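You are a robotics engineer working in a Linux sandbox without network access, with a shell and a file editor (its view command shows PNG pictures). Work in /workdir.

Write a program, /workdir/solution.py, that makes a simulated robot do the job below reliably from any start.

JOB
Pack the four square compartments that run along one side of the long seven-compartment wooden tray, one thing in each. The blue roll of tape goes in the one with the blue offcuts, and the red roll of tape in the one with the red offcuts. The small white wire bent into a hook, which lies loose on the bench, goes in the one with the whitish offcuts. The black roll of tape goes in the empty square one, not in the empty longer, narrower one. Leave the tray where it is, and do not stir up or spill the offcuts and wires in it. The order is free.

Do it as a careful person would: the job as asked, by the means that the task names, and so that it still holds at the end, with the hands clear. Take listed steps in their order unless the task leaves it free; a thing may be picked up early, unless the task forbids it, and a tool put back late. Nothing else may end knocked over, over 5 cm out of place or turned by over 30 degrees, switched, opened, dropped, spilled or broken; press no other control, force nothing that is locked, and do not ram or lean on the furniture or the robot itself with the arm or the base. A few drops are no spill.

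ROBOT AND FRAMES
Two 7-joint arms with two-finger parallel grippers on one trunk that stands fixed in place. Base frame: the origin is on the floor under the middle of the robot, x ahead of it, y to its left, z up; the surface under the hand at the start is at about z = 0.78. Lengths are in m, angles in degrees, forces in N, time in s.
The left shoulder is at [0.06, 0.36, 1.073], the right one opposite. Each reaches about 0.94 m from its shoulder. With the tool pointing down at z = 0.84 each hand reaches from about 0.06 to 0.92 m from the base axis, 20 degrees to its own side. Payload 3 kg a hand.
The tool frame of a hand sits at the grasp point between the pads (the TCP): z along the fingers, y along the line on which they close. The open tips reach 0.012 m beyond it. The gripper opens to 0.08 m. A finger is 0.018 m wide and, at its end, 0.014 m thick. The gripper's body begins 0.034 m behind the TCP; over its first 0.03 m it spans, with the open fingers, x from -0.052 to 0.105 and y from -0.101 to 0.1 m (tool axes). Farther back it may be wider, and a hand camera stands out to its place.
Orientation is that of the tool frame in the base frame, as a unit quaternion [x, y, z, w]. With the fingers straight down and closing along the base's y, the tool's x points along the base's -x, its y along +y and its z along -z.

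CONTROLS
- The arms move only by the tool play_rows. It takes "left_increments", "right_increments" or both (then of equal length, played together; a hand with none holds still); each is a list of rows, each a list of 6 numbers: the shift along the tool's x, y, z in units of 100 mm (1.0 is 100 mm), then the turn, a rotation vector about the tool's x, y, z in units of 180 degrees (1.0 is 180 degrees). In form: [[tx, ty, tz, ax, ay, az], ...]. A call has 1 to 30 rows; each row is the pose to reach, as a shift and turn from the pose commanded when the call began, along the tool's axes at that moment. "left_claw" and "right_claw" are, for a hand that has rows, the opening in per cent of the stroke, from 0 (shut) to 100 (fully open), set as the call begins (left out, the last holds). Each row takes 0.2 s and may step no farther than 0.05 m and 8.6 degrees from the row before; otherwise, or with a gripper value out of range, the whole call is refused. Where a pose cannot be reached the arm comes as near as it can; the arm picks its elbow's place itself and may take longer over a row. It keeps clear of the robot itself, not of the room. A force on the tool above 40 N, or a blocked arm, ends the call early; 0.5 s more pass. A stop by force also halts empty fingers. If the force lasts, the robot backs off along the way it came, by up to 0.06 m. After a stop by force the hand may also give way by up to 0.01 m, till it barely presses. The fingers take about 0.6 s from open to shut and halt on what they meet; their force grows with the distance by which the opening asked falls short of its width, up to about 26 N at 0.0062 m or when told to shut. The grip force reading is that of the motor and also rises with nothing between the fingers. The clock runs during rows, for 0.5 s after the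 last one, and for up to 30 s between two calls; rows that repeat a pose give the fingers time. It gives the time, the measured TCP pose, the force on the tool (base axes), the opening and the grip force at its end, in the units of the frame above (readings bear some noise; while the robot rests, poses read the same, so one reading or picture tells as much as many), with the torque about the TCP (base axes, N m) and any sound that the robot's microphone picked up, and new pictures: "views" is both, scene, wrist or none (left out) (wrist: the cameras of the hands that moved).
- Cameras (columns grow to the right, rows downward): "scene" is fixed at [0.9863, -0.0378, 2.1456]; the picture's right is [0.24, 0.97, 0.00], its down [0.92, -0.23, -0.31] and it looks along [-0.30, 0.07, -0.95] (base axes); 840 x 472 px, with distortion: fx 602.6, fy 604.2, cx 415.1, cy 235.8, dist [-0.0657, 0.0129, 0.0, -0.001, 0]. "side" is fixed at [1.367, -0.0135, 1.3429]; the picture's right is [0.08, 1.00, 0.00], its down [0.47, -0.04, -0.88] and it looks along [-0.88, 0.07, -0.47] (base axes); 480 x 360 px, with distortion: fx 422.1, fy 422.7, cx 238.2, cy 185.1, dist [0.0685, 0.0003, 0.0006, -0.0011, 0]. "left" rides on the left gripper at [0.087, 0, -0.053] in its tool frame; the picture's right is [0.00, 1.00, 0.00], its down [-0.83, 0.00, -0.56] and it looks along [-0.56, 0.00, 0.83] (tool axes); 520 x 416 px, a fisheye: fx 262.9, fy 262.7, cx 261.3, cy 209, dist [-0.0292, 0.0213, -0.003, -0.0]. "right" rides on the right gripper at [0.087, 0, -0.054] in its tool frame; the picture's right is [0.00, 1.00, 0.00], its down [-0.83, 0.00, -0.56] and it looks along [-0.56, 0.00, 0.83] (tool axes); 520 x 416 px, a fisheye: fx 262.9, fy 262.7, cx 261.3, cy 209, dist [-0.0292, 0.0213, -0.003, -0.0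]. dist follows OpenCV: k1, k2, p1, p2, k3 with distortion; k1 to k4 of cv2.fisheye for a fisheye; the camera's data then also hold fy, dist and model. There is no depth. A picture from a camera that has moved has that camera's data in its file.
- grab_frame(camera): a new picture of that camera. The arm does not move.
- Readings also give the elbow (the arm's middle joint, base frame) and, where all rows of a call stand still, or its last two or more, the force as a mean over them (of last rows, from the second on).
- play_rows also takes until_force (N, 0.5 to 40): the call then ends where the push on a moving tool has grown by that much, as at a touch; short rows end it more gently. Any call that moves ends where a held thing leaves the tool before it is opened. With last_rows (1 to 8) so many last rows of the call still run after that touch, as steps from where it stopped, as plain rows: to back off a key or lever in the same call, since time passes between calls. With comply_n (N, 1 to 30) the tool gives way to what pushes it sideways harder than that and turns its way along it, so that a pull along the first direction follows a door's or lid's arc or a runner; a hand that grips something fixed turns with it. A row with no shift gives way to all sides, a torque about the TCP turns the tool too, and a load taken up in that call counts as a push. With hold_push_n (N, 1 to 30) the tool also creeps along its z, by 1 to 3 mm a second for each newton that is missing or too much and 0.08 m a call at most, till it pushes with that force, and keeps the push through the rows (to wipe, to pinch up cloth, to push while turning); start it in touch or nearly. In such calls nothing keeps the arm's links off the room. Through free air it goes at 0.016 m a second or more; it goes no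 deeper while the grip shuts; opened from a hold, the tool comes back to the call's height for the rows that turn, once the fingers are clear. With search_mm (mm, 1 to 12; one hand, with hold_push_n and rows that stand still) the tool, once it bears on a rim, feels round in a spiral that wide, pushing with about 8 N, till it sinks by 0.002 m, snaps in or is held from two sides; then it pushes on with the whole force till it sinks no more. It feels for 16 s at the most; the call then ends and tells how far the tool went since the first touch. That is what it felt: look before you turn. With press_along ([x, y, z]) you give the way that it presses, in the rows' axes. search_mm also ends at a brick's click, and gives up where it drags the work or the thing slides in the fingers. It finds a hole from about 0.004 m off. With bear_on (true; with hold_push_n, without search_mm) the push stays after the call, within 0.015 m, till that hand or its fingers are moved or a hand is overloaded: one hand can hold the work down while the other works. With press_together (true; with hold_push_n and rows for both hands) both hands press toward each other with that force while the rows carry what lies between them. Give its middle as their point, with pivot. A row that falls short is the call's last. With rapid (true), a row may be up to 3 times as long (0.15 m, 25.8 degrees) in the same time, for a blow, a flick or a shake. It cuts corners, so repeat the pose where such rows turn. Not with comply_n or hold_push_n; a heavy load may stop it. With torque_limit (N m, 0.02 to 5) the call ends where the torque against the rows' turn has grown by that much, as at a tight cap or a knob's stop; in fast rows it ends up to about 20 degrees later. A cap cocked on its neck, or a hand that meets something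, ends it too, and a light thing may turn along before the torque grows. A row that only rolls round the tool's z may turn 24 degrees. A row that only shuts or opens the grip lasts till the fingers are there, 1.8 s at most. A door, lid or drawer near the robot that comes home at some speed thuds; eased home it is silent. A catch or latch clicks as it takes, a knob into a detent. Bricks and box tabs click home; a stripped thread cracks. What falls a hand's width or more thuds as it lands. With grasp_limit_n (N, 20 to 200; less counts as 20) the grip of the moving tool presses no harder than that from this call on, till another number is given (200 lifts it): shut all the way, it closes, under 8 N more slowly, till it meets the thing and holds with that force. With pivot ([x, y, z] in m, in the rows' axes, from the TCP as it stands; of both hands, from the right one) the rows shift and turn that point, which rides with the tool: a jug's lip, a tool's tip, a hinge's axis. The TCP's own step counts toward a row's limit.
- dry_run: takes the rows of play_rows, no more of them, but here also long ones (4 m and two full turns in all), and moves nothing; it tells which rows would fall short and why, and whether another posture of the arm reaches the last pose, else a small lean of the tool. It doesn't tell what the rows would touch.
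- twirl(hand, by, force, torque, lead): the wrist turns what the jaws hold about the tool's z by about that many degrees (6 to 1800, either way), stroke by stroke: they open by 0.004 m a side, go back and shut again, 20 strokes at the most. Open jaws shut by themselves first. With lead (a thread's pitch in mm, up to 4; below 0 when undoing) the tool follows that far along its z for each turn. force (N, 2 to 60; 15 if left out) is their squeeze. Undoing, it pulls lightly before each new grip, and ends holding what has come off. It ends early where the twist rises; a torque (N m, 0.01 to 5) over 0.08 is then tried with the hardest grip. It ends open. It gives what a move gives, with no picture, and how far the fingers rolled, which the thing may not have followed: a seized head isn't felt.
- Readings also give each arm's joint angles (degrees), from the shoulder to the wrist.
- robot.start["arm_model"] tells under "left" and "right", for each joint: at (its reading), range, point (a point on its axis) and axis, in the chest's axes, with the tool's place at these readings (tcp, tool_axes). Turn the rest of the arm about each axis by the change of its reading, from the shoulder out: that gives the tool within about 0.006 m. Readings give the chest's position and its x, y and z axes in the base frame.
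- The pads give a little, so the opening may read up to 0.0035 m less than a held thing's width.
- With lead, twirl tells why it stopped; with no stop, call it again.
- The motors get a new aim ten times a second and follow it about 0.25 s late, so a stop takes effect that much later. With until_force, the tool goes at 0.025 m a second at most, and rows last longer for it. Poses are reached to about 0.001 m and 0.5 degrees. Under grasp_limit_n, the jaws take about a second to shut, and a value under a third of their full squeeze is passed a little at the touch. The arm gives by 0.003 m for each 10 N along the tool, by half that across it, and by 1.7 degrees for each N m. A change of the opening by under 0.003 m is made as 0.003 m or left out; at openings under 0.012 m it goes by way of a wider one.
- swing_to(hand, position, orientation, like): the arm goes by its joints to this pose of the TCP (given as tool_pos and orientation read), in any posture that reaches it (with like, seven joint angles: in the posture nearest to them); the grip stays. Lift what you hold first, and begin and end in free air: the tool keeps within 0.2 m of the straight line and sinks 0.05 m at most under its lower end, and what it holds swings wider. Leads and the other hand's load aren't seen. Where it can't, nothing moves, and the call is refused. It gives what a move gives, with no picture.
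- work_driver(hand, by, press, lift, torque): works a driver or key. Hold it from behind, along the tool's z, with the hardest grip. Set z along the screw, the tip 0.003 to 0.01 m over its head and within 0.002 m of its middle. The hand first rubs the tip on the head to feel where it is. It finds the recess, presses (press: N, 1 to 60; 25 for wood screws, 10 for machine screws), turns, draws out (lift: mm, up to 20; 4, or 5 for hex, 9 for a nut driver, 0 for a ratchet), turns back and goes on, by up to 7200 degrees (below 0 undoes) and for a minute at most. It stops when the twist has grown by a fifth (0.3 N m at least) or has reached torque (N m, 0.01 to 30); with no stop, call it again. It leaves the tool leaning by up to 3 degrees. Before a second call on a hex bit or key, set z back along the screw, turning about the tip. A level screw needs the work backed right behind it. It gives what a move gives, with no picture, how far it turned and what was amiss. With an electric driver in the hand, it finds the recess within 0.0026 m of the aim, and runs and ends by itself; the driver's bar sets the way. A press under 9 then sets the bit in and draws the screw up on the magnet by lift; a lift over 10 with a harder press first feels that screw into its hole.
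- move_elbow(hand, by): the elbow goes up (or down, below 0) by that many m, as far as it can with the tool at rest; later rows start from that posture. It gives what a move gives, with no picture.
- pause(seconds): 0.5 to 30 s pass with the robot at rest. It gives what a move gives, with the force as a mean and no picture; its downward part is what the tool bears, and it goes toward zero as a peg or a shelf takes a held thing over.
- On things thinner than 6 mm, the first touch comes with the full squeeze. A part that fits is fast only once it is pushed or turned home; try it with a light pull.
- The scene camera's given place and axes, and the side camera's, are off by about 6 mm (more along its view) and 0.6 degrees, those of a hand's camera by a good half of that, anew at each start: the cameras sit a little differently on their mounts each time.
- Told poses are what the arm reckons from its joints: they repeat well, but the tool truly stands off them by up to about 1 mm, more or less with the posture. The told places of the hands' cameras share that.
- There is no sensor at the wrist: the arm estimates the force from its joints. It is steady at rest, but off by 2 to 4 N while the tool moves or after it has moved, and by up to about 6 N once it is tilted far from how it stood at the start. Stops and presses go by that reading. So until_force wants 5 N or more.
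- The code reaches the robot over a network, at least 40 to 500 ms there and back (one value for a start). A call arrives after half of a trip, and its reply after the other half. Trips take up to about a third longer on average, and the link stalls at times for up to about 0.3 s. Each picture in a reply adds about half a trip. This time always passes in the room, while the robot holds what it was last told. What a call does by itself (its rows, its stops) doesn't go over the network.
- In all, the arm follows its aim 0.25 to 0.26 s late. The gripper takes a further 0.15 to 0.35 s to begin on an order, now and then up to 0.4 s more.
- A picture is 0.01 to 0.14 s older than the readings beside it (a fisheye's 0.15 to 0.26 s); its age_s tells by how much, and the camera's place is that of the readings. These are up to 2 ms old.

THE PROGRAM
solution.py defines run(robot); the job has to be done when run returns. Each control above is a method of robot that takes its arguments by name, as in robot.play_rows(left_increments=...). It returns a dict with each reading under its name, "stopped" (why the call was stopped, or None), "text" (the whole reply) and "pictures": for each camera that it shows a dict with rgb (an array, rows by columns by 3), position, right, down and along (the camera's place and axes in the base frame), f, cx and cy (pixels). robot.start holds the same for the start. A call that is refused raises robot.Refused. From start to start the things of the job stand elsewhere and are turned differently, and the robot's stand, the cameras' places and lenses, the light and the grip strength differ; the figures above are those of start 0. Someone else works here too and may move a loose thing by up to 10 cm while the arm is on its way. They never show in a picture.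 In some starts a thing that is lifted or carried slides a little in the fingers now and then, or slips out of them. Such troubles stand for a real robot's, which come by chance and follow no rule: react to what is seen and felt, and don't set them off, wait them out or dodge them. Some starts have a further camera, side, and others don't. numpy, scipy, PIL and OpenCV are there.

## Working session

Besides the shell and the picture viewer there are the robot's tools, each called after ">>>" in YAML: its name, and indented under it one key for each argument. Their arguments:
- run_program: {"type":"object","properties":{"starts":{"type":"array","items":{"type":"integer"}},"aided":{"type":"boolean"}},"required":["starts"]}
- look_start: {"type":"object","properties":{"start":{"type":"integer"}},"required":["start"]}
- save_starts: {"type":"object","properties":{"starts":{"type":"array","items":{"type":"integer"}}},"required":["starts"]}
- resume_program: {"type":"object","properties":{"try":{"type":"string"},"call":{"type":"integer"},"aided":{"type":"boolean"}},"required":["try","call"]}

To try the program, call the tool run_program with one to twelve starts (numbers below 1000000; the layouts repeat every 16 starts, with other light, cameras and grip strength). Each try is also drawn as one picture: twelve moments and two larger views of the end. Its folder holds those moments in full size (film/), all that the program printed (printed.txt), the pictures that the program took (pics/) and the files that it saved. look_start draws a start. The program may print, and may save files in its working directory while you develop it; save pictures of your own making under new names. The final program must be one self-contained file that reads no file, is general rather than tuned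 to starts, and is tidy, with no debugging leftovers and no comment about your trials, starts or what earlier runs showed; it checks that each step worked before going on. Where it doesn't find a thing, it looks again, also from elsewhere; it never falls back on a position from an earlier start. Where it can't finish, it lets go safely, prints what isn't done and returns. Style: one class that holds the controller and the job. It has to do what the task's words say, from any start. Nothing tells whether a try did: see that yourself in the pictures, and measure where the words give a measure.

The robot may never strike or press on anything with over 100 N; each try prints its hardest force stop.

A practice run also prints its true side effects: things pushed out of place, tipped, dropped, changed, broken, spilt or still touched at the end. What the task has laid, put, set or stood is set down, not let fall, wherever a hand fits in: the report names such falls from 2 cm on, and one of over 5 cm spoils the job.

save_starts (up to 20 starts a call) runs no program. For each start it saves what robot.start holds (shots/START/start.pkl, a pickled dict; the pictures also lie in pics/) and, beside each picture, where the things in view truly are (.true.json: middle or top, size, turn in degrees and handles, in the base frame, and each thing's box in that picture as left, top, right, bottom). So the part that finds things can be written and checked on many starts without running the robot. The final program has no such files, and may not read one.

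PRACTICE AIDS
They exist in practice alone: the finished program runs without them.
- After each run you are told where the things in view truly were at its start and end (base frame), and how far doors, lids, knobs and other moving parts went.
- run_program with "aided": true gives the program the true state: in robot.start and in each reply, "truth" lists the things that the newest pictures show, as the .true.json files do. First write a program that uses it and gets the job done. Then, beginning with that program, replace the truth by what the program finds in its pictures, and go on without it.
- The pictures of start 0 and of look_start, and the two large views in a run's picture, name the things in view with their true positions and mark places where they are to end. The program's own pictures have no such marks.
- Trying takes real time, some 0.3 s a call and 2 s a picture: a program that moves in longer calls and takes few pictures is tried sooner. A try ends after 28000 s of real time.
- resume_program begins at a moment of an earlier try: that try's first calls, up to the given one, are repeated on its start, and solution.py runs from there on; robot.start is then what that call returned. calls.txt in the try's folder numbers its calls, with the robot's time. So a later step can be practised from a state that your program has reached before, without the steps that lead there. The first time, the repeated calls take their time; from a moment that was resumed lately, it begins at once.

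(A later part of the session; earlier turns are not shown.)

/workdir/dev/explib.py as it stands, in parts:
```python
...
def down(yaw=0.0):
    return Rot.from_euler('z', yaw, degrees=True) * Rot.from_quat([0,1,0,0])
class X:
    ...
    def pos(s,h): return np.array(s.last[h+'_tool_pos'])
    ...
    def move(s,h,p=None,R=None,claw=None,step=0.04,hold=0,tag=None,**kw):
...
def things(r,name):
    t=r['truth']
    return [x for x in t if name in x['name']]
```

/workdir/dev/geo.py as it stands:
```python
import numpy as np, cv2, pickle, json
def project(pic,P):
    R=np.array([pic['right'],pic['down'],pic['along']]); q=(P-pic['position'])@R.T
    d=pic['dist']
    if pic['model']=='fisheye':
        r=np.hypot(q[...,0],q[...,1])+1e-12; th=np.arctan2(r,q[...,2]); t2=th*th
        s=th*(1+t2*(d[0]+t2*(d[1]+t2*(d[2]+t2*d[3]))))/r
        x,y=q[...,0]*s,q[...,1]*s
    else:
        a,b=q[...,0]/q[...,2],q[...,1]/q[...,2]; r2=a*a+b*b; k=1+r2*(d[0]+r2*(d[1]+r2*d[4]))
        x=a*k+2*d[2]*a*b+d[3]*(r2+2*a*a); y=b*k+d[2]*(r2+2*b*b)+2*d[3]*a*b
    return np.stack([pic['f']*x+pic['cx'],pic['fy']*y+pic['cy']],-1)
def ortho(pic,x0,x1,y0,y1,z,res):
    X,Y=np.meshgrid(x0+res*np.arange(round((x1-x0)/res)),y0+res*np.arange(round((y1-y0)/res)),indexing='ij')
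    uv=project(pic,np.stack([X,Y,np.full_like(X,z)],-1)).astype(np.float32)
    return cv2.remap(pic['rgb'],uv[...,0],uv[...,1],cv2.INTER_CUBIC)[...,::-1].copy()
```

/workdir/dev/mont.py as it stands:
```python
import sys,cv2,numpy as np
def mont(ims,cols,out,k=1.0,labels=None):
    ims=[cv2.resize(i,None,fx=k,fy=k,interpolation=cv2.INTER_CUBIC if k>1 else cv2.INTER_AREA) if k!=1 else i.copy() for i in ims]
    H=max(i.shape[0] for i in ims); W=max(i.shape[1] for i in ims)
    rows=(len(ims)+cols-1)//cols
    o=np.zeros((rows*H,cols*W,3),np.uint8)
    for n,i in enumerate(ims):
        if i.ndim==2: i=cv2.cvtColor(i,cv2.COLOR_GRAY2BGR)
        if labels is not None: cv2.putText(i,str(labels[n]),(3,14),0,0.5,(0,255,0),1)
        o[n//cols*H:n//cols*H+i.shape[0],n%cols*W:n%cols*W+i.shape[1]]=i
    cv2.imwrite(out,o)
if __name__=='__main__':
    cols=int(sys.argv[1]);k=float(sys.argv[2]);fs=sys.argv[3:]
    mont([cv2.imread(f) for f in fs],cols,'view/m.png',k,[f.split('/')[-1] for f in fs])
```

View /workdir/view/m.png

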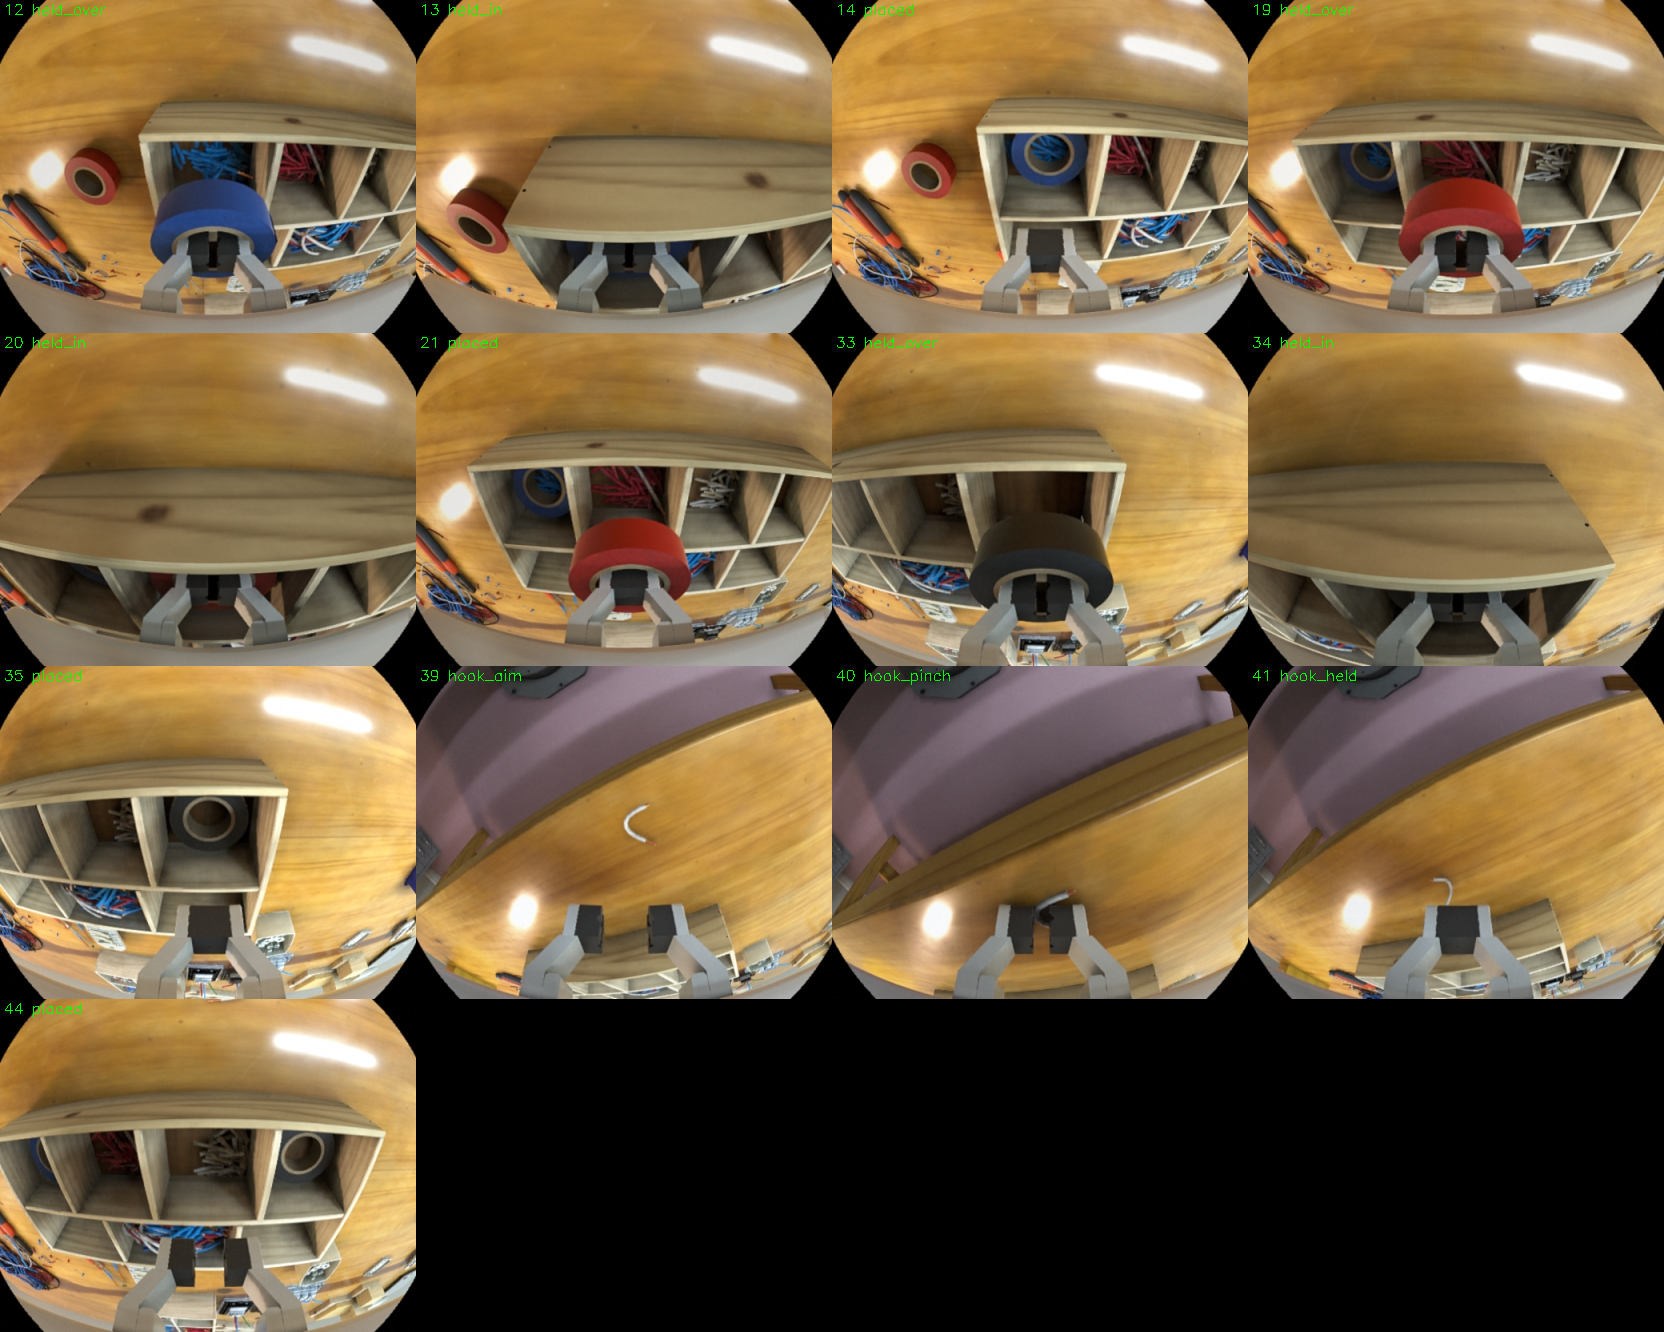

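```bash
cd /workdir; cat > dev/sz.py <<'E'
import sys,pickle; sys.path.insert(0,'dev')
from mont import mont
S=pickle.load(open(sys.argv[1]+'/snaps.pkl','rb')); tags=sys.argv[5:]
l,t,r,b=map(int,sys.argv[4].split(','))
S=[(i,s) for i,s in enumerate(S) if s['pic'] is not None and (s['tag'] in tags or str(i) in tags)]
import numpy as np
g=lambda a:(255*(a/255.)**0.6).astype(np.uint8)
mont([g(s['pic']['rgb'][t:b,l:r,::-1]) for i,s in S],int(sys.argv[2]),'view/m.png',float(sys.argv[3]),[f"{i} {s['tag']}" for i,s in S])
E
python3 dev/sz.py runs/004_start0 3 3 175,240,355,390 19 21 39 40 41 10; grep -n "" runs/004_start0/calls.txt | sed -n '36,52p;88,100p' | tr '\n' ';'
```

```text
36:36 57.2 s play_rows;37:37 57.5 s grab_frame;38:38 58.8 s play_rows;39:39 61.0 s play_rows;40:40 66.7 s play_rows;41:41 67.0 s grab_frame;42:42 69.1 s play_rows;43:43 69.4 s grab_frame;44:44 73.2 s play_rows;45:45 73.5 s grab_frame;46:46 77.7 s play_rows;47:47 78.0 s grab_frame;48:48 79.7 s play_rows;49:49 81.4 s play_rows;50:50 81.6 s grab_frame;51:51 83.5 s play_rows;52:52 83.7 s grab_frame;88:88 145.0 s play_rows;89:89 145.2 s grab_frame;90:90 147.3 s play_rows;91:91 147.6 s grab_frame;92:92 149.3 s play_rows;93:93 152.9 s play_rows;94:94 153.9 s play_rows;95:95 155.7 s play_rows;96:96 155.9 s grab_frame;97:97 157.7 s play_rows;98:98 158.0 s grab_frame;99:99 161.0 s play_rows;100:100 161.3 s grab_frame;
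```

View /workdir/view/m.png

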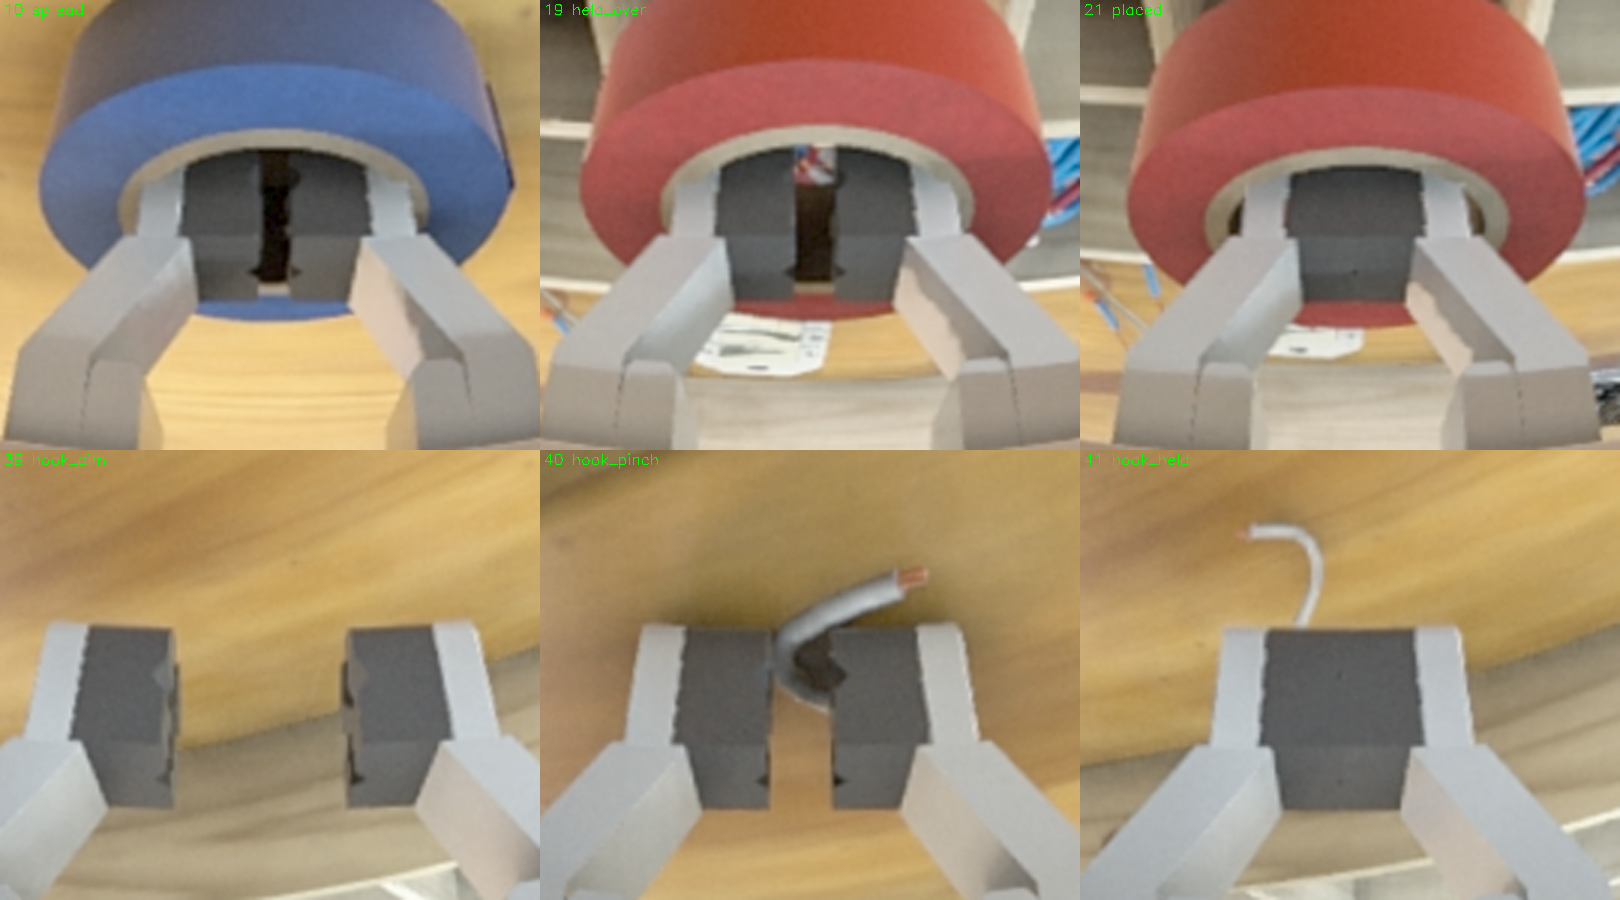

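```bash
cd /workdir; cat > dev/exp4.py <<'E'
def show(x,h,g):
    r=x.r.grab_frame(camera=h)
    for t in r['truth']:
        if 'centre' in t and abs(t['centre'][0]-g[0])<0.04 and abs(t['centre'][1]-g[1])<0.04: print('    ',t['name'],t['centre'],t['yaw'],t['tilt'],t['foot_top_z'])
def run(robot):
    x=X(robot); h='right'; g=[0.695,-0.041]
    x.move(h,g+[0.84],down(0),step=0.01,tag='d'); show(x,h,g)
    for z in (0.830,0.825,0.820,0.816,0.812):
        x.move(h,g+[z],step=0.002,until_force=6,hold=0,tag='d'); 
    show(x,h,g)
    x.move(h,claw=0,hold=2,tag='rel'); show(x,h,g)
    x.move(h,g+[0.89],step=0.02,tag='out'); show(x,h,g)
E
cat dev/explib.py dev/exp4.py > solution.py
```

```text
(no output)
```

>>> resume_program:
  try: "004_start0"
  call: 44
  aided: true

```text
start 0: the program ran to its end; ended at 88 s after 12 calls; force stops 0; side effects: none; picture: runs/005_start0/film.png
truly, at the start (base frame, m): insulating tape middle [0.583, 0.424, 0.789], turned 52.0 degrees; empty square compartment top [0.695, 0.115, 0.784], turned 0.0 degrees; hooked white wire middle [0.517, 0.122, 0.782], turned -17.0 degrees; white offcut compartment top [0.695, 0.036, 0.784], turned 0.0 degrees; insulating tape middle [0.725, -0.242, 0.789], turned -175.0 degrees; red offcut compartment top [0.695, -0.041, 0.784], turned 0.0 degrees; insulating tape middle [0.539, -0.334, 0.789], turned -169.0 degrees; blue offcut compartment top [0.695, -0.117, 0.784], turned 0.0 degrees; short blue wire middle [0.706, -0.112, 0.793], turned 74.0 degrees; red insulation offcut middle [0.681, -0.059, 0.788], turned 122.0 degrees; red insulation offcut middle [0.704, -0.056, 0.791], turned 96.0 degrees; red insulation offcut middle [0.708, -0.054, 0.793], turned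 96.0 degrees; short white wire middle [0.697, -0.024, 0.795], turned 34.0 degrees; red insulation offcut middle [0.697, -0.016, 0.794], turned 21.0 degrees; short blue wire middle [0.74, -0.013, 0.818], turned 90.0 degrees; red insulation offcut middle [0.69, -0.008, 0.788], turned 4.0 degrees
truly, at the end (base frame, m): insulating tape middle [0.583, 0.424, 0.789], turned 52.0 degrees; empty square compartment top [0.695, 0.115, 0.784], turned 0.0 degrees; hooked white wire middle [0.517, 0.122, 0.782], turned -17.0 degrees; white offcut compartment top [0.695, 0.036, 0.784], turned 0.0 degrees; insulating tape middle [0.697, -0.04, 0.804], turned 79.0 degrees; red offcut compartment top [0.695, -0.041, 0.784], turned 0.0 degrees; insulating tape middle [0.693, -0.112, 0.799], turned -176.0 degrees; blue offcut compartment top [0.695, -0.117, 0.784], turned 0.0 degrees; short blue wire middle [0.74, -0.013, 0.818], turned 90.0 degrees; red insulation offcut middle [0.708, -0.034, 0.8], turned 91.0 degrees; red insulation offcut middle [0.693, -0.04, 0.792], turned 34.0 degrees; red insulation offcut middle [0.696, -0.047, 0.792], turned 67.0 degrees; red insulation offcut middle [0.709, -0.026, 0.794], turned 26.0 degrees; short white wire middle [0.767, -0.02, 0.826], turned 71.0 degrees; short blue wire middle [0.761, -0.003, 0.828], turned 66.0 degrees; red insulation offcut middle [0.703, -0.055, 0.791], turned 95.0 degrees
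truly, parts that move: pliers handle turns from 0 (shut) to 30 (open) degrees: 0 at the start, 0 to 0 on the way, 0 at the end
op None
d t 78.8 p [0.695, -0.041, 0.8244] q [-0.001, 1.0, 0.0, 0.0] F [-0.5, -0.2, 0.4] gap 0.0055 gf 0.1 stop None
d t 80.2 p [0.6955, -0.0409, 0.8214] q [-0.001, 1.0, 0.002, 0.001] F [-0.8, -0.1, 3.0] gap 0.0055 gf 0.1 stop None
d t 81.8 p [0.6959, -0.0406, 0.8212] q [-0.002, 1.0, 0.004, 0.003] F [-0.3, 0.1, 0.0] gap 0.0055 gf 0.0 stop stopped in row 3 (right hand): the force on the tool changed by as much as was asked; the commanded pose now lies on the row's line, as far along as the tool got
d t 83.2 p [0.6954, -0.041, 0.8206] q [-0.002, 1.0, -0.001, 0.002] F [0.0, -0.4, -0.9] gap 0.0055 gf 0.2 stop stopped in row 4 (right hand): the force on the tool changed by as much as was asked; the commanded pose now lies on the row's line, as far along as the tool got
     insulating tape [0.695, -0.04, 0.809] 94.0 0 [0.8, 0.819]
     short white wire [0.695, -0.024, 0.796] 33.0 163 [0.791, 0.802]
     red insulation offcut [0.708, -0.054, 0.793] 97.0 21 [0.783, 0.802]
     red insulation offcut [0.704, -0.056, 0.791] 96.0 90 [0.782, 0.8]
     red insulation offcut [0.697, -0.017, 0.794] 24.0 37 [0.788, 0.8]
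     red insulation offcut [0.681, -0.059, 0.788] 121.0 153 [0.782, 0.794]
     red insulation offcut [0.69, -0.008, 0.788] 4.0 149 [0.782, 0.794]
rel t 85.3 p [0.6954, -0.0409, 0.8209] q [-0.002, 1.0, -0.001, 0.002] F [0.1, -0.2, -0.6] gap 0.0 gf 17.8 stop None
     insulating tape [0.697, -0.04, 0.805] 79.0 12 [0.788, 0.821]
     short white wire [0.695, -0.025, 0.795] 35.0 149 [0.786, 0.805]
     red insulation offcut [0.702, -0.055, 0.791] 95.0 107 [0.781, 0.801]
     red insulation offcut [0.706, -0.054, 0.791] 97.0 81 [0.78, 0.802]
     red insulation offcut [0.697, -0.017, 0.794] 24.0 38 [0.788, 0.799]
     red insulation offcut [0.681, -0.059, 0.788] 121.0 168 [0.783, 0.793]
     red insulation offcut [0.69, -0.008, 0.788] 4.0 149 [0.782, 0.794]
out t 87.3 p [0.6946, -0.0414, 0.8903] q [-0.002, 1.0, -0.001, 0.002] F [-0.2, -1.0, 0.6] gap 0.0 gf 17.5 stop None
     insulating tape [0.697, -0.04, 0.804] 79.0 12 [0.788, 0.821]
     red insulation offcut [0.708, -0.034, 0.8] 91.0 79 [0.793, 0.807]
     short white wire [0.695, -0.025, 0.795] 35.0 149 [0.786, 0.805]
     red insulation offcut [0.693, -0.04, 0.792] 34.0 83 [0.786, 0.797]
     red insulation offcut [0.696, -0.047, 0.792] 67.0 31 [0.783, 0.801]
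     red insulation offcut [0.709, -0.026, 0.794] 26.0 106 [0.789, 0.799]
     red insulation offcut [0.697, -0.017, 0.794] 24.0 38 [0.788, 0.799]
```

```bash
cd /workdir; cat $(ls -d runs/* | tail -1)/printed.txt | cut -c1-200
```

```text
d t 75.2 p [0.6949, -0.0407, 0.8401] q [-0.001, 1.0, 0.0, 0.0] F [-1.1, 0.7, 0.1] gap 0.0053 gf 0.1 stop None
     insulating tape [0.695, -0.04, 0.829] 94.0 0 [0.819, 0.838]
     short white wire [0.697, -0.024, 0.795] 34.0 150 [0.783, 0.808]
     red insulation offcut [0.708, -0.054, 0.793] 96.0 21 [0.783, 0.803]
     red insulation offcut [0.697, -0.016, 0.794] 21.0 39 [0.788, 0.799]
     red insulation offcut [0.704, -0.056, 0.791] 96.0 91 [0.782, 0.801]
     red insulation offcut [0.681, -0.059, 0.788] 122.0 154 [0.782, 0.794]
     red insulation offcut [0.69, -0.008, 0.788] 4.0 150 [0.783, 0.794]
d t 77.5 p [0.695, -0.0409, 0.8296] q [-0.001, 1.0, 0.0, 0.0] F [0.2, -0.4, 0.3] gap 0.0053 gf 0.1 stop None
d t 78.8 p [0.695, -0.041, 0.8244] q [-0.001, 1.0, 0.0, 0.0] F [-0.5, -0.2, 0.4] gap 0.0055 gf 0.1 stop None
d t 80.2 p [0.6955, -0.0409, 0.8214] q [-0.001, 1.0, 0.002, 0.001] F [-0.8, -0.1, 3.0] gap 0.0055 gf 0.1 stop None
d t 81.8 p [0.6959, -0.0406, 0.8212] q [-0.002, 1.0, 0.004, 0.003] F [-0.3, 0.1, 0.0] gap 0.0055 gf 0.0 stop stopped in row 3 (right hand): the force on the tool changed by as much as was asked; the c
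d t 83.2 p [0.6954, -0.041, 0.8206] q [-0.002, 1.0, -0.001, 0.002] F [0.0, -0.4, -0.9] gap 0.0055 gf 0.2 stop stopped in row 4 (right hand): the force on the tool changed by as much as was asked; the 
     insulating tape [0.695, -0.04, 0.809] 94.0 0 [0.8, 0.819]
     short white wire [0.695, -0.024, 0.796] 33.0 163 [0.791, 0.802]
     red insulation offcut [0.708, -0.054, 0.793] 97.0 21 [0.783, 0.802]
     red insulation offcut [0.704, -0.056, 0.791] 96.0 90 [0.782, 0.8]
     red insulation offcut [0.697, -0.017, 0.794] 24.0 37 [0.788, 0.8]
     red insulation offcut [0.681, -0.059, 0.788] 121.0 153 [0.782, 0.794]
     red insulation offcut [0.69, -0.008, 0.788] 4.0 149 [0.782, 0.794]
rel t 85.3 p [0.6954, -0.0409, 0.8209] q [-0.002, 1.0, -0.001, 0.002] F [0.1, -0.2, -0.6] gap 0.0 gf 17.8 stop None
     insulating tape [0.697, -0.04, 0.805] 79.0 12 [0.788, 0.821]
     short white wire [0.695, -0.025, 0.795] 35.0 149 [0.786, 0.805]
     red insulation offcut [0.702, -0.055, 0.791] 95.0 107 [0.781, 0.801]
     red insulation offcut [0.706, -0.054, 0.791] 97.0 81 [0.78, 0.802]
     red insulation offcut [0.697, -0.017, 0.794] 24.0 38 [0.788, 0.799]
     red insulation offcut [0.681, -0.059, 0.788] 121.0 168 [0.783, 0.793]
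     red insulation offcut [0.69, -0.008, 0.788] 4.0 149 [0.782, 0.794]
out t 87.3 p [0.6946, -0.0414, 0.8903] q [-0.002, 1.0, -0.001, 0.002] F [-0.2, -1.0, 0.6] gap 0.0 gf 17.5 stop None
     insulating tape [0.697, -0.04, 0.804] 79.0 12 [0.788, 0.821]
     red insulation offcut [0.708, -0.034, 0.8] 91.0 79 [0.793, 0.807]
     short white wire [0.695, -0.025, 0.795] 35.0 149 [0.786, 0.805]
     red insulation offcut [0.693, -0.04, 0.792] 34.0 83 [0.786, 0.797]
     red insulation offcut [0.696, -0.047, 0.792] 67.0 31 [0.783, 0.801]
     red insulation offcut [0.709, -0.026, 0.794] 26.0 106 [0.789, 0.799]
     red insulation offcut [0.697, -0.017, 0.794] 24.0 38 [0.788, 0.799]
```

```bash
cd /workdir; cat > dev/exp5.py <<'E'
def tr(x,p):
    t=min(things(x.last,'insulating tape'),key=lambda t:np.linalg.norm(np.array(t['centre'][:2])-p[:2]))
    return np.array(t['centre']),t['yaw'],t['tilt']
def run(robot):
    x=X(robot); h='right'; p=np.array([0.539,-0.334,0.789])
    x.move(h,[p[0],p[1],0.83],down(0),claw=0)
    for dx,dy,yaw,claw in ((0,0,0,20),(0,0.0012,10,20),(0,-0.002,20,10),(0.002,0,0,10),(-0.003,0,10,20),(0,0.003,0,20),(0.002,0.0015,30,16),(0.0045,0,0,16),(0,0,40,10),(0,-0.0045,0,20)):
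        p,a,t=tr(x,p); R=down(yaw); o=Rot.from_euler('z',yaw,degrees=True).apply([dx,dy,0]); q=p+o
        print('--- off',dx,dy,'yaw',yaw,'claw',claw,'roll',p,a,t)
        x.move(h,[q[0],q[1],0.815],R)
        r=x.move(h,[q[0],q[1],0.801],step=0.003,until_force=8); print('  in',x.pos(h),bool(r['stopped']),r[h+'_contact_force'],tr(x,p))
        if x.pos(h)[2]>0.805:
            x.move(h,[q[0],q[1],0.82]); continue
        t0=r['time']; r=x.move(h,[q[0],q[1],0.8012],claw=claw,hold=3); print('  spread',r[h+'_finger_gap'],round(r['time']-t0,1),tr(x,p))
        r=x.move(h,[q[0],q[1],0.809]); print('  lift',r[h+'_finger_gap'],tr(x,p))
        r=x.move(h,claw=0,hold=1); print('  shut',r[h+'_finger_gap'],tr(x,p))
        r=x.move(h,[q[0],q[1],0.82]); print('  out',tr(x,p))
        if tr(x,p)[0][2]>0.792:
            print('  STUCK'); x.move(h,[q[0],q[1],0.803],step=0.003,until_force=8); x.move(h,[q[0],q[1],0.82]); print('  again',tr(x,p))
E
cat dev/explib.py dev/exp5.py > solution.py
```

```text
(no output)
```

>>> run_program:
  starts: [0]
  aided: true

```text
start 0: the program ran to its end; ended at 69 s after 40 calls; force stops 0; side effects: none; picture: runs/006_start0/film.png
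truly, at the start (base frame, m): insulating tape middle [0.583, 0.424, 0.789], turned 52.0 degrees; empty square compartment top [0.695, 0.115, 0.784], turned 0.0 degrees; hooked white wire middle [0.517, 0.122, 0.782], turned -17.0 degrees; white offcut compartment top [0.695, 0.036, 0.784], turned 0.0 degrees; insulating tape middle [0.725, -0.242, 0.789], turned -175.0 degrees; red offcut compartment top [0.695, -0.041, 0.784], turned 0.0 degrees; insulating tape middle [0.539, -0.334, 0.789], turned -169.0 degrees; blue offcut compartment top [0.695, -0.117, 0.784], turned 0.0 degrees; short blue wire middle [0.706, -0.112, 0.793], turned 74.0 degrees; red insulation offcut middle [0.681, -0.059, 0.788], turned 122.0 degrees; red insulation offcut middle [0.704, -0.056, 0.791], turned 96.0 degrees; red insulation offcut middle [0.708, -0.054, 0.793], turned 96.0 degrees; short white wire middle [0.697, -0.024, 0.795], turned 34.0 degrees; red insulation offcut middle [0.697, -0.016, 0.794], turned 21.0 degrees; short blue wire middle [0.74, -0.013, 0.818], turned 90.0 degrees; red insulation offcut middle [0.69, -0.008, 0.788], turned 4.0 degrees
truly, at the end (base frame, m): insulating tape middle [0.583, 0.424, 0.789], turned 52.0 degrees; empty square compartment top [0.695, 0.115, 0.784], turned 0.0 degrees; hooked white wire middle [0.517, 0.122, 0.782], turned -17.0 degrees; white offcut compartment top [0.695, 0.036, 0.784], turned 0.0 degrees; insulating tape middle [0.725, -0.242, 0.789], turned -175.0 degrees; red offcut compartment top [0.695, -0.041, 0.784], turned 0.0 degrees; insulating tape middle [0.542, -0.408, 0.789], turned -173.0 degrees; blue offcut compartment top [0.695, -0.117, 0.784], turned 0.0 degrees; short red wire middle [0.795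, -0.366, 0.782], turned -116.0 degrees; orange combination pliers middle [0.863, -0.395, 0.789], turned 21.0 degrees; pliers handle middle [0.853, -0.425, 0.789], turned to 0.0 degrees (shut 0.0, open 30.0); short blue wire middle [0.706, -0.112, 0.793], turned 74.0 degrees; red insulation offcut middle [0.681, -0.059, 0.788], turned 122.0 degrees; light blue cable middle [0.926, -0.459, 0.788]; red insulation offcut middle [0.704, -0.056, 0.791], turned 96.0 degrees; red insulation offcut middle [0.708, -0.054, 0.793], turned 96.0 degrees
truly, parts that move: pliers handle turns from 0 (shut) to 30 (open) degrees: 0 at the start, 0 to 0 on the way, 0 at the end
--- off 0 0 yaw 0 claw 20 roll [ 0.535 -0.387  0.789] -168.0 0
  in [ 0.534 -0.387  0.811] True [-0.4, -0.4, 1.2] (array([ 0.533, -0.408,  0.789]), -168.0, 0)
--- off 0 0.0012 yaw 10 claw 20 roll [ 0.533 -0.408  0.789] -168.0 0
  in [ 0.5334 -0.4064  0.8007] False [0.3, -0.8, 1.7] (array([ 0.533, -0.408,  0.789]), -168.0, 0)
  spread 0.0055 6.3 (array([ 0.534, -0.406,  0.79 ]), -168.0, 0)
  lift 0.0055 (array([ 0.533, -0.406,  0.797]), -168.0, 0)
  shut 0.0 (array([ 0.533, -0.407,  0.789]), -175.0, 0)
  out (array([ 0.533, -0.407,  0.789]), -175.0, 0)
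--- off 0 -0.002 yaw 20 claw 10 roll [ 0.533 -0.407  0.789] -175.0 0
  in [ 0.535  -0.4091  0.8111] True [-0.9, 0.0, 0.4] (array([ 0.534, -0.407,  0.789]), -175.0, 0)
--- off 0.002 0 yaw 0 claw 10 roll [ 0.534 -0.407  0.789] -175.0 0
  in [ 0.5351 -0.4068  0.801 ] False [0.3, -1.3, 1.3] (array([ 0.534, -0.407,  0.789]), -175.0, 0)
  spread 0.0029 6.4 (array([ 0.534, -0.406,  0.79 ]), -174.0, 0)
  lift 0.0029 (array([ 0.534, -0.406,  0.797]), -174.0, 0)
  shut 0.0 (array([ 0.538, -0.407,  0.789]), -176.0, 0)
  out (array([ 0.538, -0.407,  0.789]), -176.0, 0)
--- off -0.003 0 yaw 10 claw 20 roll [ 0.538 -0.407  0.789] -176.0 0
  in [ 0.5349 -0.4074  0.811 ] True [0.2, -0.5, 2.1] (array([ 0.539, -0.407,  0.789]), -176.0, 0)
--- off 0 0.003 yaw 0 claw 20 roll [ 0.539 -0.407  0.789] -176.0 0
  in [ 0.5387 -0.4036  0.811 ] True [-0.4, -1.5, 1.0] (array([ 0.539, -0.407,  0.789]), -176.0, 0)
--- off 0.002 0.0015 yaw 30 claw 16 roll [ 0.539 -0.407  0.789] -176.0 0
  in [ 0.5402 -0.4051  0.811 ] True [0.0, -0.9, 0.5] (array([ 0.539, -0.407,  0.789]), -176.0, 0)
--- off 0.0045 0 yaw 0 claw 16 roll [ 0.539 -0.407  0.789] -176.0 0
  in [ 0.5432 -0.4068  0.8111] True [-0.2, -0.3, 0.0] (array([ 0.54 , -0.407,  0.789]), -176.0, 0)
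--- off 0 0 yaw 40 claw 10 roll [ 0.54  -0.407  0.789] -176.0 0
  in [ 0.5396 -0.4072  0.8005] False [-1.2, -0.9, 0.7] (array([ 0.54 , -0.407,  0.789]), -176.0, 0)
  spread 0.0033 6.4 (array([ 0.54 , -0.407,  0.79 ]), -176.0, 0)
  lift 0.0033 (array([ 0.54 , -0.407,  0.798]), -176.0, 0)
  shut 0.0 (array([ 0.541, -0.407,  0.789]), -173.0, 0)
  out (array([ 0.541, -0.407,  0.789]), -173.0, 0)
--- off 0 -0.0045 yaw 0 claw 20 roll [ 0.541 -0.407  0.789] -173.0 0
  in [ 0.5414 -0.4119  0.811 ] True [-0.8, 0.3, -0.8] (array([ 0.542, -0.408,  0.789]), -173.0, 0)
```

```bash
cd /workdir; cat $(ls -d runs/* | tail -1)/printed.txt | cut -c1-200 | sed 's/array//g'
```

```text
--- off 0 0 yaw 0 claw 20 roll [ 0.535 -0.387  0.789] -168.0 0
  in [ 0.534 -0.387  0.811] True [-0.4, -0.4, 1.2] (([ 0.533, -0.408,  0.789]), -168.0, 0)
--- off 0 0.0012 yaw 10 claw 20 roll [ 0.533 -0.408  0.789] -168.0 0
  in [ 0.5334 -0.4064  0.8007] False [0.3, -0.8, 1.7] (([ 0.533, -0.408,  0.789]), -168.0, 0)
  spread 0.0055 6.3 (([ 0.534, -0.406,  0.79 ]), -168.0, 0)
  lift 0.0055 (([ 0.533, -0.406,  0.797]), -168.0, 0)
  shut 0.0 (([ 0.533, -0.407,  0.789]), -175.0, 0)
  out (([ 0.533, -0.407,  0.789]), -175.0, 0)
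--- off 0 -0.002 yaw 20 claw 10 roll [ 0.533 -0.407  0.789] -175.0 0
  in [ 0.535  -0.4091  0.8111] True [-0.9, 0.0, 0.4] (([ 0.534, -0.407,  0.789]), -175.0, 0)
--- off 0.002 0 yaw 0 claw 10 roll [ 0.534 -0.407  0.789] -175.0 0
  in [ 0.5351 -0.4068  0.801 ] False [0.3, -1.3, 1.3] (([ 0.534, -0.407,  0.789]), -175.0, 0)
  spread 0.0029 6.4 (([ 0.534, -0.406,  0.79 ]), -174.0, 0)
  lift 0.0029 (([ 0.534, -0.406,  0.797]), -174.0, 0)
  shut 0.0 (([ 0.538, -0.407,  0.789]), -176.0, 0)
  out (([ 0.538, -0.407,  0.789]), -176.0, 0)
--- off -0.003 0 yaw 10 claw 20 roll [ 0.538 -0.407  0.789] -176.0 0
  in [ 0.5349 -0.4074  0.811 ] True [0.2, -0.5, 2.1] (([ 0.539, -0.407,  0.789]), -176.0, 0)
--- off 0 0.003 yaw 0 claw 20 roll [ 0.539 -0.407  0.789] -176.0 0
  in [ 0.5387 -0.4036  0.811 ] True [-0.4, -1.5, 1.0] (([ 0.539, -0.407,  0.789]), -176.0, 0)
--- off 0.002 0.0015 yaw 30 claw 16 roll [ 0.539 -0.407  0.789] -176.0 0
  in [ 0.5402 -0.4051  0.811 ] True [0.0, -0.9, 0.5] (([ 0.539, -0.407,  0.789]), -176.0, 0)
--- off 0.0045 0 yaw 0 claw 16 roll [ 0.539 -0.407  0.789] -176.0 0
  in [ 0.5432 -0.4068  0.8111] True [-0.2, -0.3, 0.0] (([ 0.54 , -0.407,  0.789]), -176.0, 0)
--- off 0 0 yaw 40 claw 10 roll [ 0.54  -0.407  0.789] -176.0 0
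  in [ 0.5396 -0.4072  0.8005] False [-1.2, -0.9, 0.7] (([ 0.54 , -0.407,  0.789]), -176.0, 0)
  spread 0.0033 6.4 (([ 0.54 , -0.407,  0.79 ]), -176.0, 0)
  lift 0.0033 (([ 0.54 , -0.407,  0.798]), -176.0, 0)
  shut 0.0 (([ 0.541, -0.407,  0.789]), -173.0, 0)
  out (([ 0.541, -0.407,  0.789]), -173.0, 0)
--- off 0 -0.0045 yaw 0 claw 20 roll [ 0.541 -0.407  0.789] -173.0 0
  in [ 0.5414 -0.4119  0.811 ] True [-0.8, 0.3, -0.8] (([ 0.542, -0.408,  0.789]), -173.0, 0)
```

```bash
cd /workdir; cat > dev/cal1.py <<'E'
import sys; sys.path.insert(0,'dev')
from geo import *; from mont import mont
from scipy.optimize import least_squares
from scipy.spatial.transform import Rotation as Rot
from scipy.ndimage import map_coordinates, gaussian_filter1d
np.set_printoptions(precision=2,suppress=True,linewidth=170)
S=pickle.load(open('runs/004_start0/snaps.pkl','rb'))
def cor(pic,m):
    R=np.array([pic['right'],pic['down'],pic['along']]); q=dict(pic)
    q['position']=pic['position']+m[:3]@R; q['right'],q['down'],q['along']=Rot.from_rotvec(m[3:]).as_matrix().T@R
    return q
# walls: axis (0: normal along x), offset, from, to
W=[(0,-0.0745,-0.152,0.152),(0,0.0745,-0.152,0.152),(0,0.0045,-0.15,0.15),(1,-0.1555,-0.07,0.07),(1,0.1555,-0.07,0.07),
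   (1,-0.0783,-0.067,-0.003),(1,-0.003,-0.067,-0.003),(1,0.074,-0.067,-0.003),(1,-0.05,0.012,0.067),(1,0.06,0.012,0.067)]
pts=[];nrm=[];wid=[]
for k,(a,o,f,t) in enumerate(W):
    for s in np.linspace(f,t,int((t-f)/0.006)+1):
        pts.append((o,s,0) if a==0 else (s,o,0)); nrm.append((1,0,0) if a==0 else (0,1,0)); wid.append(k)
pts=np.array(pts);nrm=np.array(nrm,float);wid=np.array(wid)
def place(t,P,vec=False):
    Q=Rot.from_euler('z',t[3]).apply(P); return Q if vec else Q+t[:3]
def trace(pic,P,N,width,reach):
    s=np.arange(-reach-width,reach+width+1e-9,0.00025); T=np.cross(N,[0,0,1])
    Q=P[:,None,None]+s[None,:,None,None]*N[:,None,None]+np.linspace(-.0025,.0025,5)[None,None,:,None]*T[:,None,None]
    uv=project(pic,Q); im=pic['rgb'][...,1:].astype(np.float32).mean(-1)
    prof=map_coordinates(im,[uv[...,1],uv[...,0]],order=1,cval=np.nan).mean(-1)
    g=gaussian_filter1d(prof,2,axis=1,order=1)/ (prof.mean(1,keepdims=True)+10)
    k=int(round(width/0.00025)); up,dn=g[:,:-k],-g[:,k:]
    sc=np.nan_to_num(np.sqrt(np.maximum(up,0))+np.sqrt(np.maximum(dn,0))); c=(s[:-k]+s[k:])/2
    i=np.clip(sc.argmax(1),1,sc.shape[1]-2); r=np.arange(len(P)); a,b,d=sc[r,i-1],sc[r,i],sc[r,i+1]
    off=c[i]+0.00025*np.clip(0.5*(a-d)/(a-2*b+d-1e-9),-1,1)
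    ok=(b>0.2)&(np.abs(off)<reach)
    return project(pic,P+off[:,None]*N),ok,b
def solve(hands,free):
    views=[s for s in S if s['tag']=='cal' and s['cam'] in hands]
    nh=len(hands); x=np.r_[np.tile([0.73,0,0.844,0,0,0,0,0,0,0],nh),np.zeros(len(W)*2)]
    def model(x,v):
        j=hands.index(v['cam'])*10; t=x[j:j+4]; g=x[nh*10:]
        P=pts+nrm*g[wid][:,None]+np.array([0,0,1])*g[len(W)+wid][:,None]
        return cor(v['pic'],x[j+4:j+10]),place(t,P),place(t,nrm,True)
    for reach in (0.014,0.008,0.004,0.002,0.002):
        obs=[]
        for v in views:
            pic,P,N=model(x,v); uv,ok,b=trace(pic,P,N,0.005,reach)
            T=np.cross(N,[0,0,1]); d=project(pic,P+T*1e-3)-project(pic,P); n=np.c_[-d[:,1],d[:,0]]; n/=np.linalg.norm(n,axis=1)[:,None]
            obs.append((uv,ok,n))
        def res(x,split=False):
            o=[]
            for v,(uv,ok,n) in zip(views,obs):
                pic,P,N=model(x,v); o.append(((project(pic,P)-uv)*n).sum(1)[ok])
            if split: return o
            sc=reach/0.004
            o=[np.sign(r)*np.sqrt(np.log1p((r/sc)**2))*sc for r in o]
            for j in range(nh): o+= [x[j*10+4:j*10+7]/0.005,x[j*10+7:j*10+10]/0.007,[(x[j*10+2]-0.844)/0.003]]
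            g=x[nh*10:]; w=np.full(len(g),1/0.003 if free else 1e5); w[[0,1,3,4]]*=1; w[len(W)+np.array([0,1,3,4])]=1e5
            o+=[g*w,[(g[0]+g[1])*1e5,(g[3]+g[4])*1e5]]
            return np.concatenate(o)
        x=least_squares(res,x,x_scale=1e-3,max_nfev=15).x
    for j,h in enumerate(hands): print(h,'tray',x[j*10:j*10+3]*1000,np.degrees(x[j*10+3]),'mount',x[j*10+4:j*10+7]*1000,np.degrees(x[j*10+7:j*10+10]))
    g=x[nh*10:]; print('wall',(g[:len(W)]+[w[1] for w in W])*1000,'dz',g[len(W):]*1000)
    print([(len(r),round(float(np.median(np.abs(r))),2)) for r in res(x,True)])
    ims=[]
    for v,(uv,ok,n) in zip(views,obs):
        im=v['pic']['rgb'][...,::-1].copy(); pic,P,N=model(x,v)
        for p,o in zip(project(pic,P),ok): cv2.circle(im,(int(p[0]*16),int(p[1]*16)),12,(0,160,0) if o else (255,0,255),-1,cv2.LINE_AA,4)
        ims.append(im)
    return x,ims
x,ims=solve(['right','left'],True); mont(ims,5,'view/m.png',0.75); np.save('dev/cal004.npy',x)
E
time python3 dev/cal1.py
```

```text
right tray [729.8   -0.45 842.39] 0.05389579821347114 mount [-2.52 -2.16 -2.24] [-0.19 -0.15 -0.24]
left tray [729.32  -0.92 842.07] -0.023834273580779754 mount [-0.96 -2.2  11.57] [-0.03  0.06  0.  ]
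wall [ -74.64   74.64    4.41 -156.07  156.07  -78.11   -2.96   74.56  -50.14   59.97] dz [-0.   -0.   -1.5   0.    0.   -0.61 -0.86 -0.53 -0.9  -0.51]
[(247, 0.13), (254, 0.14), (254, 0.13), (234, 0.09), (244, 0.1), (244, 0.15), (246, 0.13), (241, 0.17), (229, 0.13), (242, 0.09)]
real	0m2.808s
user	0m3.642s
sys	0m0.334s
```

View /workdir/view/m.png

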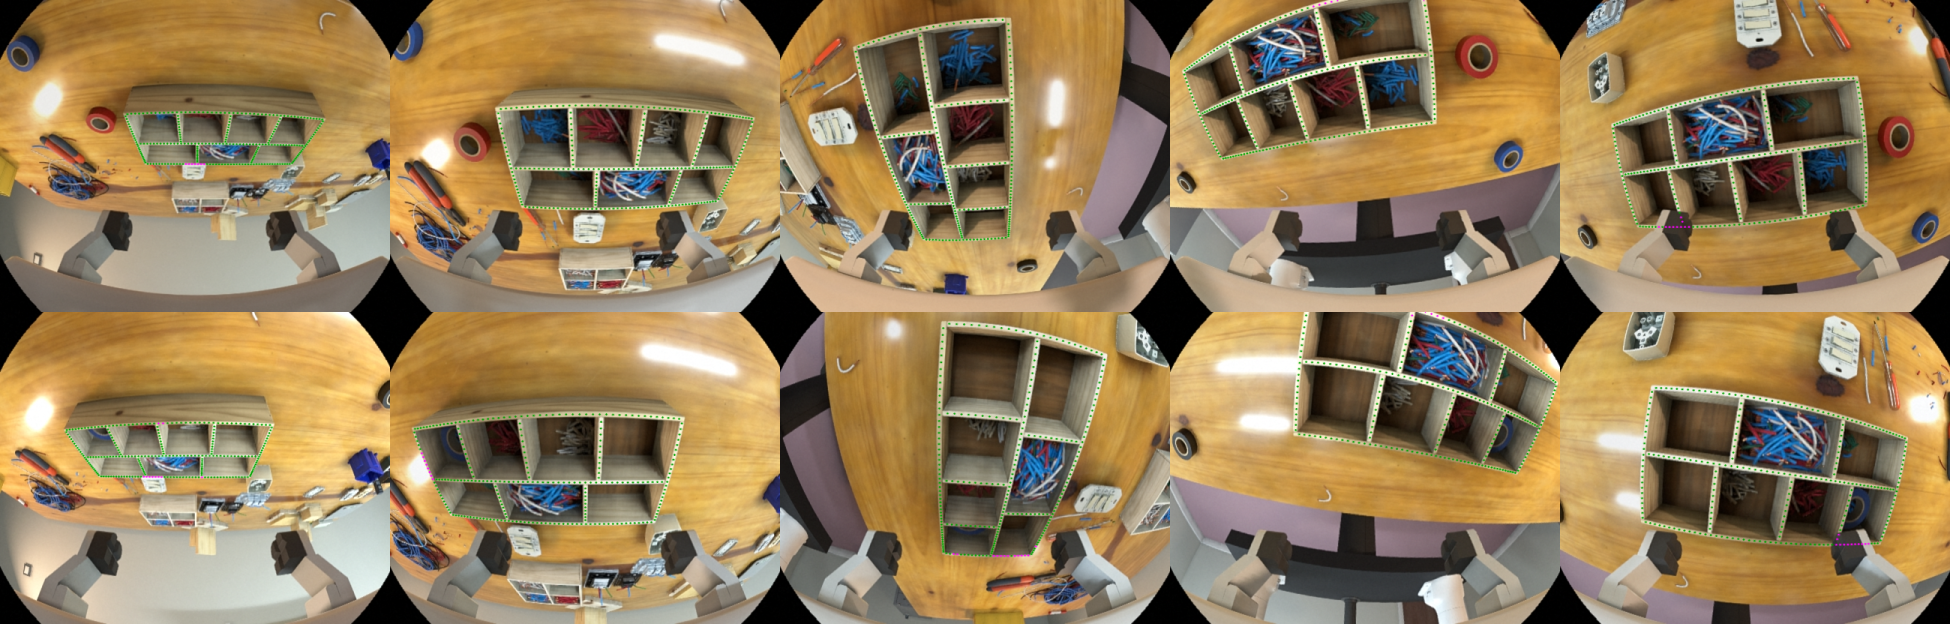

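>>> save_starts:
  starts: [16,17,18,19,20,21,22,23,24,25,26,27,28,29,30,31,32,33,34,35]

```text
shots/16: start.pkl, pics/000_scene.true.json, pics/000_right.true.json, pics/000_left.true.json, pics/000_side.true.json
shots/17: start.pkl, pics/000_scene.true.json, pics/000_right.true.json, pics/000_left.true.json, pics/000_side.true.json
shots/18: start.pkl, pics/000_scene.true.json, pics/000_right.true.json, pics/000_left.true.json, pics/000_side.true.json
shots/19: start.pkl, pics/000_scene.true.json, pics/000_right.true.json, pics/000_left.true.json, pics/000_side.true.json
shots/20: start.pkl, pics/000_scene.true.json, pics/000_right.true.json, pics/000_left.true.json, pics/000_side.true.json
shots/21: start.pkl, pics/000_scene.true.json, pics/000_right.true.json, pics/000_left.true.json, pics/000_side.true.json
shots/22: start.pkl, pics/000_scene.true.json, pics/000_right.true.json, pics/000_left.true.json, pics/000_side.true.json
shots/23: start.pkl, pics/000_scene.true.json, pics/000_right.true.json, pics/000_left.true.json, pics/000_side.true.json
shots/24: start.pkl, pics/000_scene.true.json, pics/000_right.true.json, pics/000_left.true.json, pics/000_side.true.json
shots/25: start.pkl, pics/000_scene.true.json, pics/000_right.true.json, pics/000_left.true.json, pics/000_side.true.json
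shots/26: start.pkl, pics/000_scene.true.json, pics/000_right.true.json, pics/000_left.true.json, pics/000_side.true.json
shots/27: start.pkl, pics/000_scene.true.json, pics/000_right.true.json, pics/000_left.true.json, pics/000_side.true.json
shots/28: start.pkl, pics/000_scene.true.json, pics/000_right.true.json, pics/000_left.true.json, pics/000_side.true.json
shots/29: start.pkl, pics/000_scene.true.json, pics/000_right.true.json, pics/000_left.true.json, pics/000_side.true.json
shots/30: start.pkl, pics/000_scene.true.json, pics/000_right.true.json, pics/000_left.true.json, pics/000_side.true.json
shots/31: start.pkl, pics/000_scene.true.json, pics/000_right.true.json, pics/000_left.true.json, pics/000_side.true.json
shots/32: start.pkl, pics/000_scene.true.json, pics/000_right.true.json, pics/000_left.true.json, pics/000_side.true.json
shots/33: start.pkl, pics/000_scene.true.json, pics/000_right.true.json, pics/000_left.true.json, pics/000_side.true.json
shots/34: start.pkl, pics/000_scene.true.json, pics/000_right.true.json, pics/000_left.true.json, pics/000_side.true.json
shots/35: start.pkl, pics/000_scene.true.json, pics/000_right.true.json, pics/000_left.true.json, pics/000_side.true.json
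```

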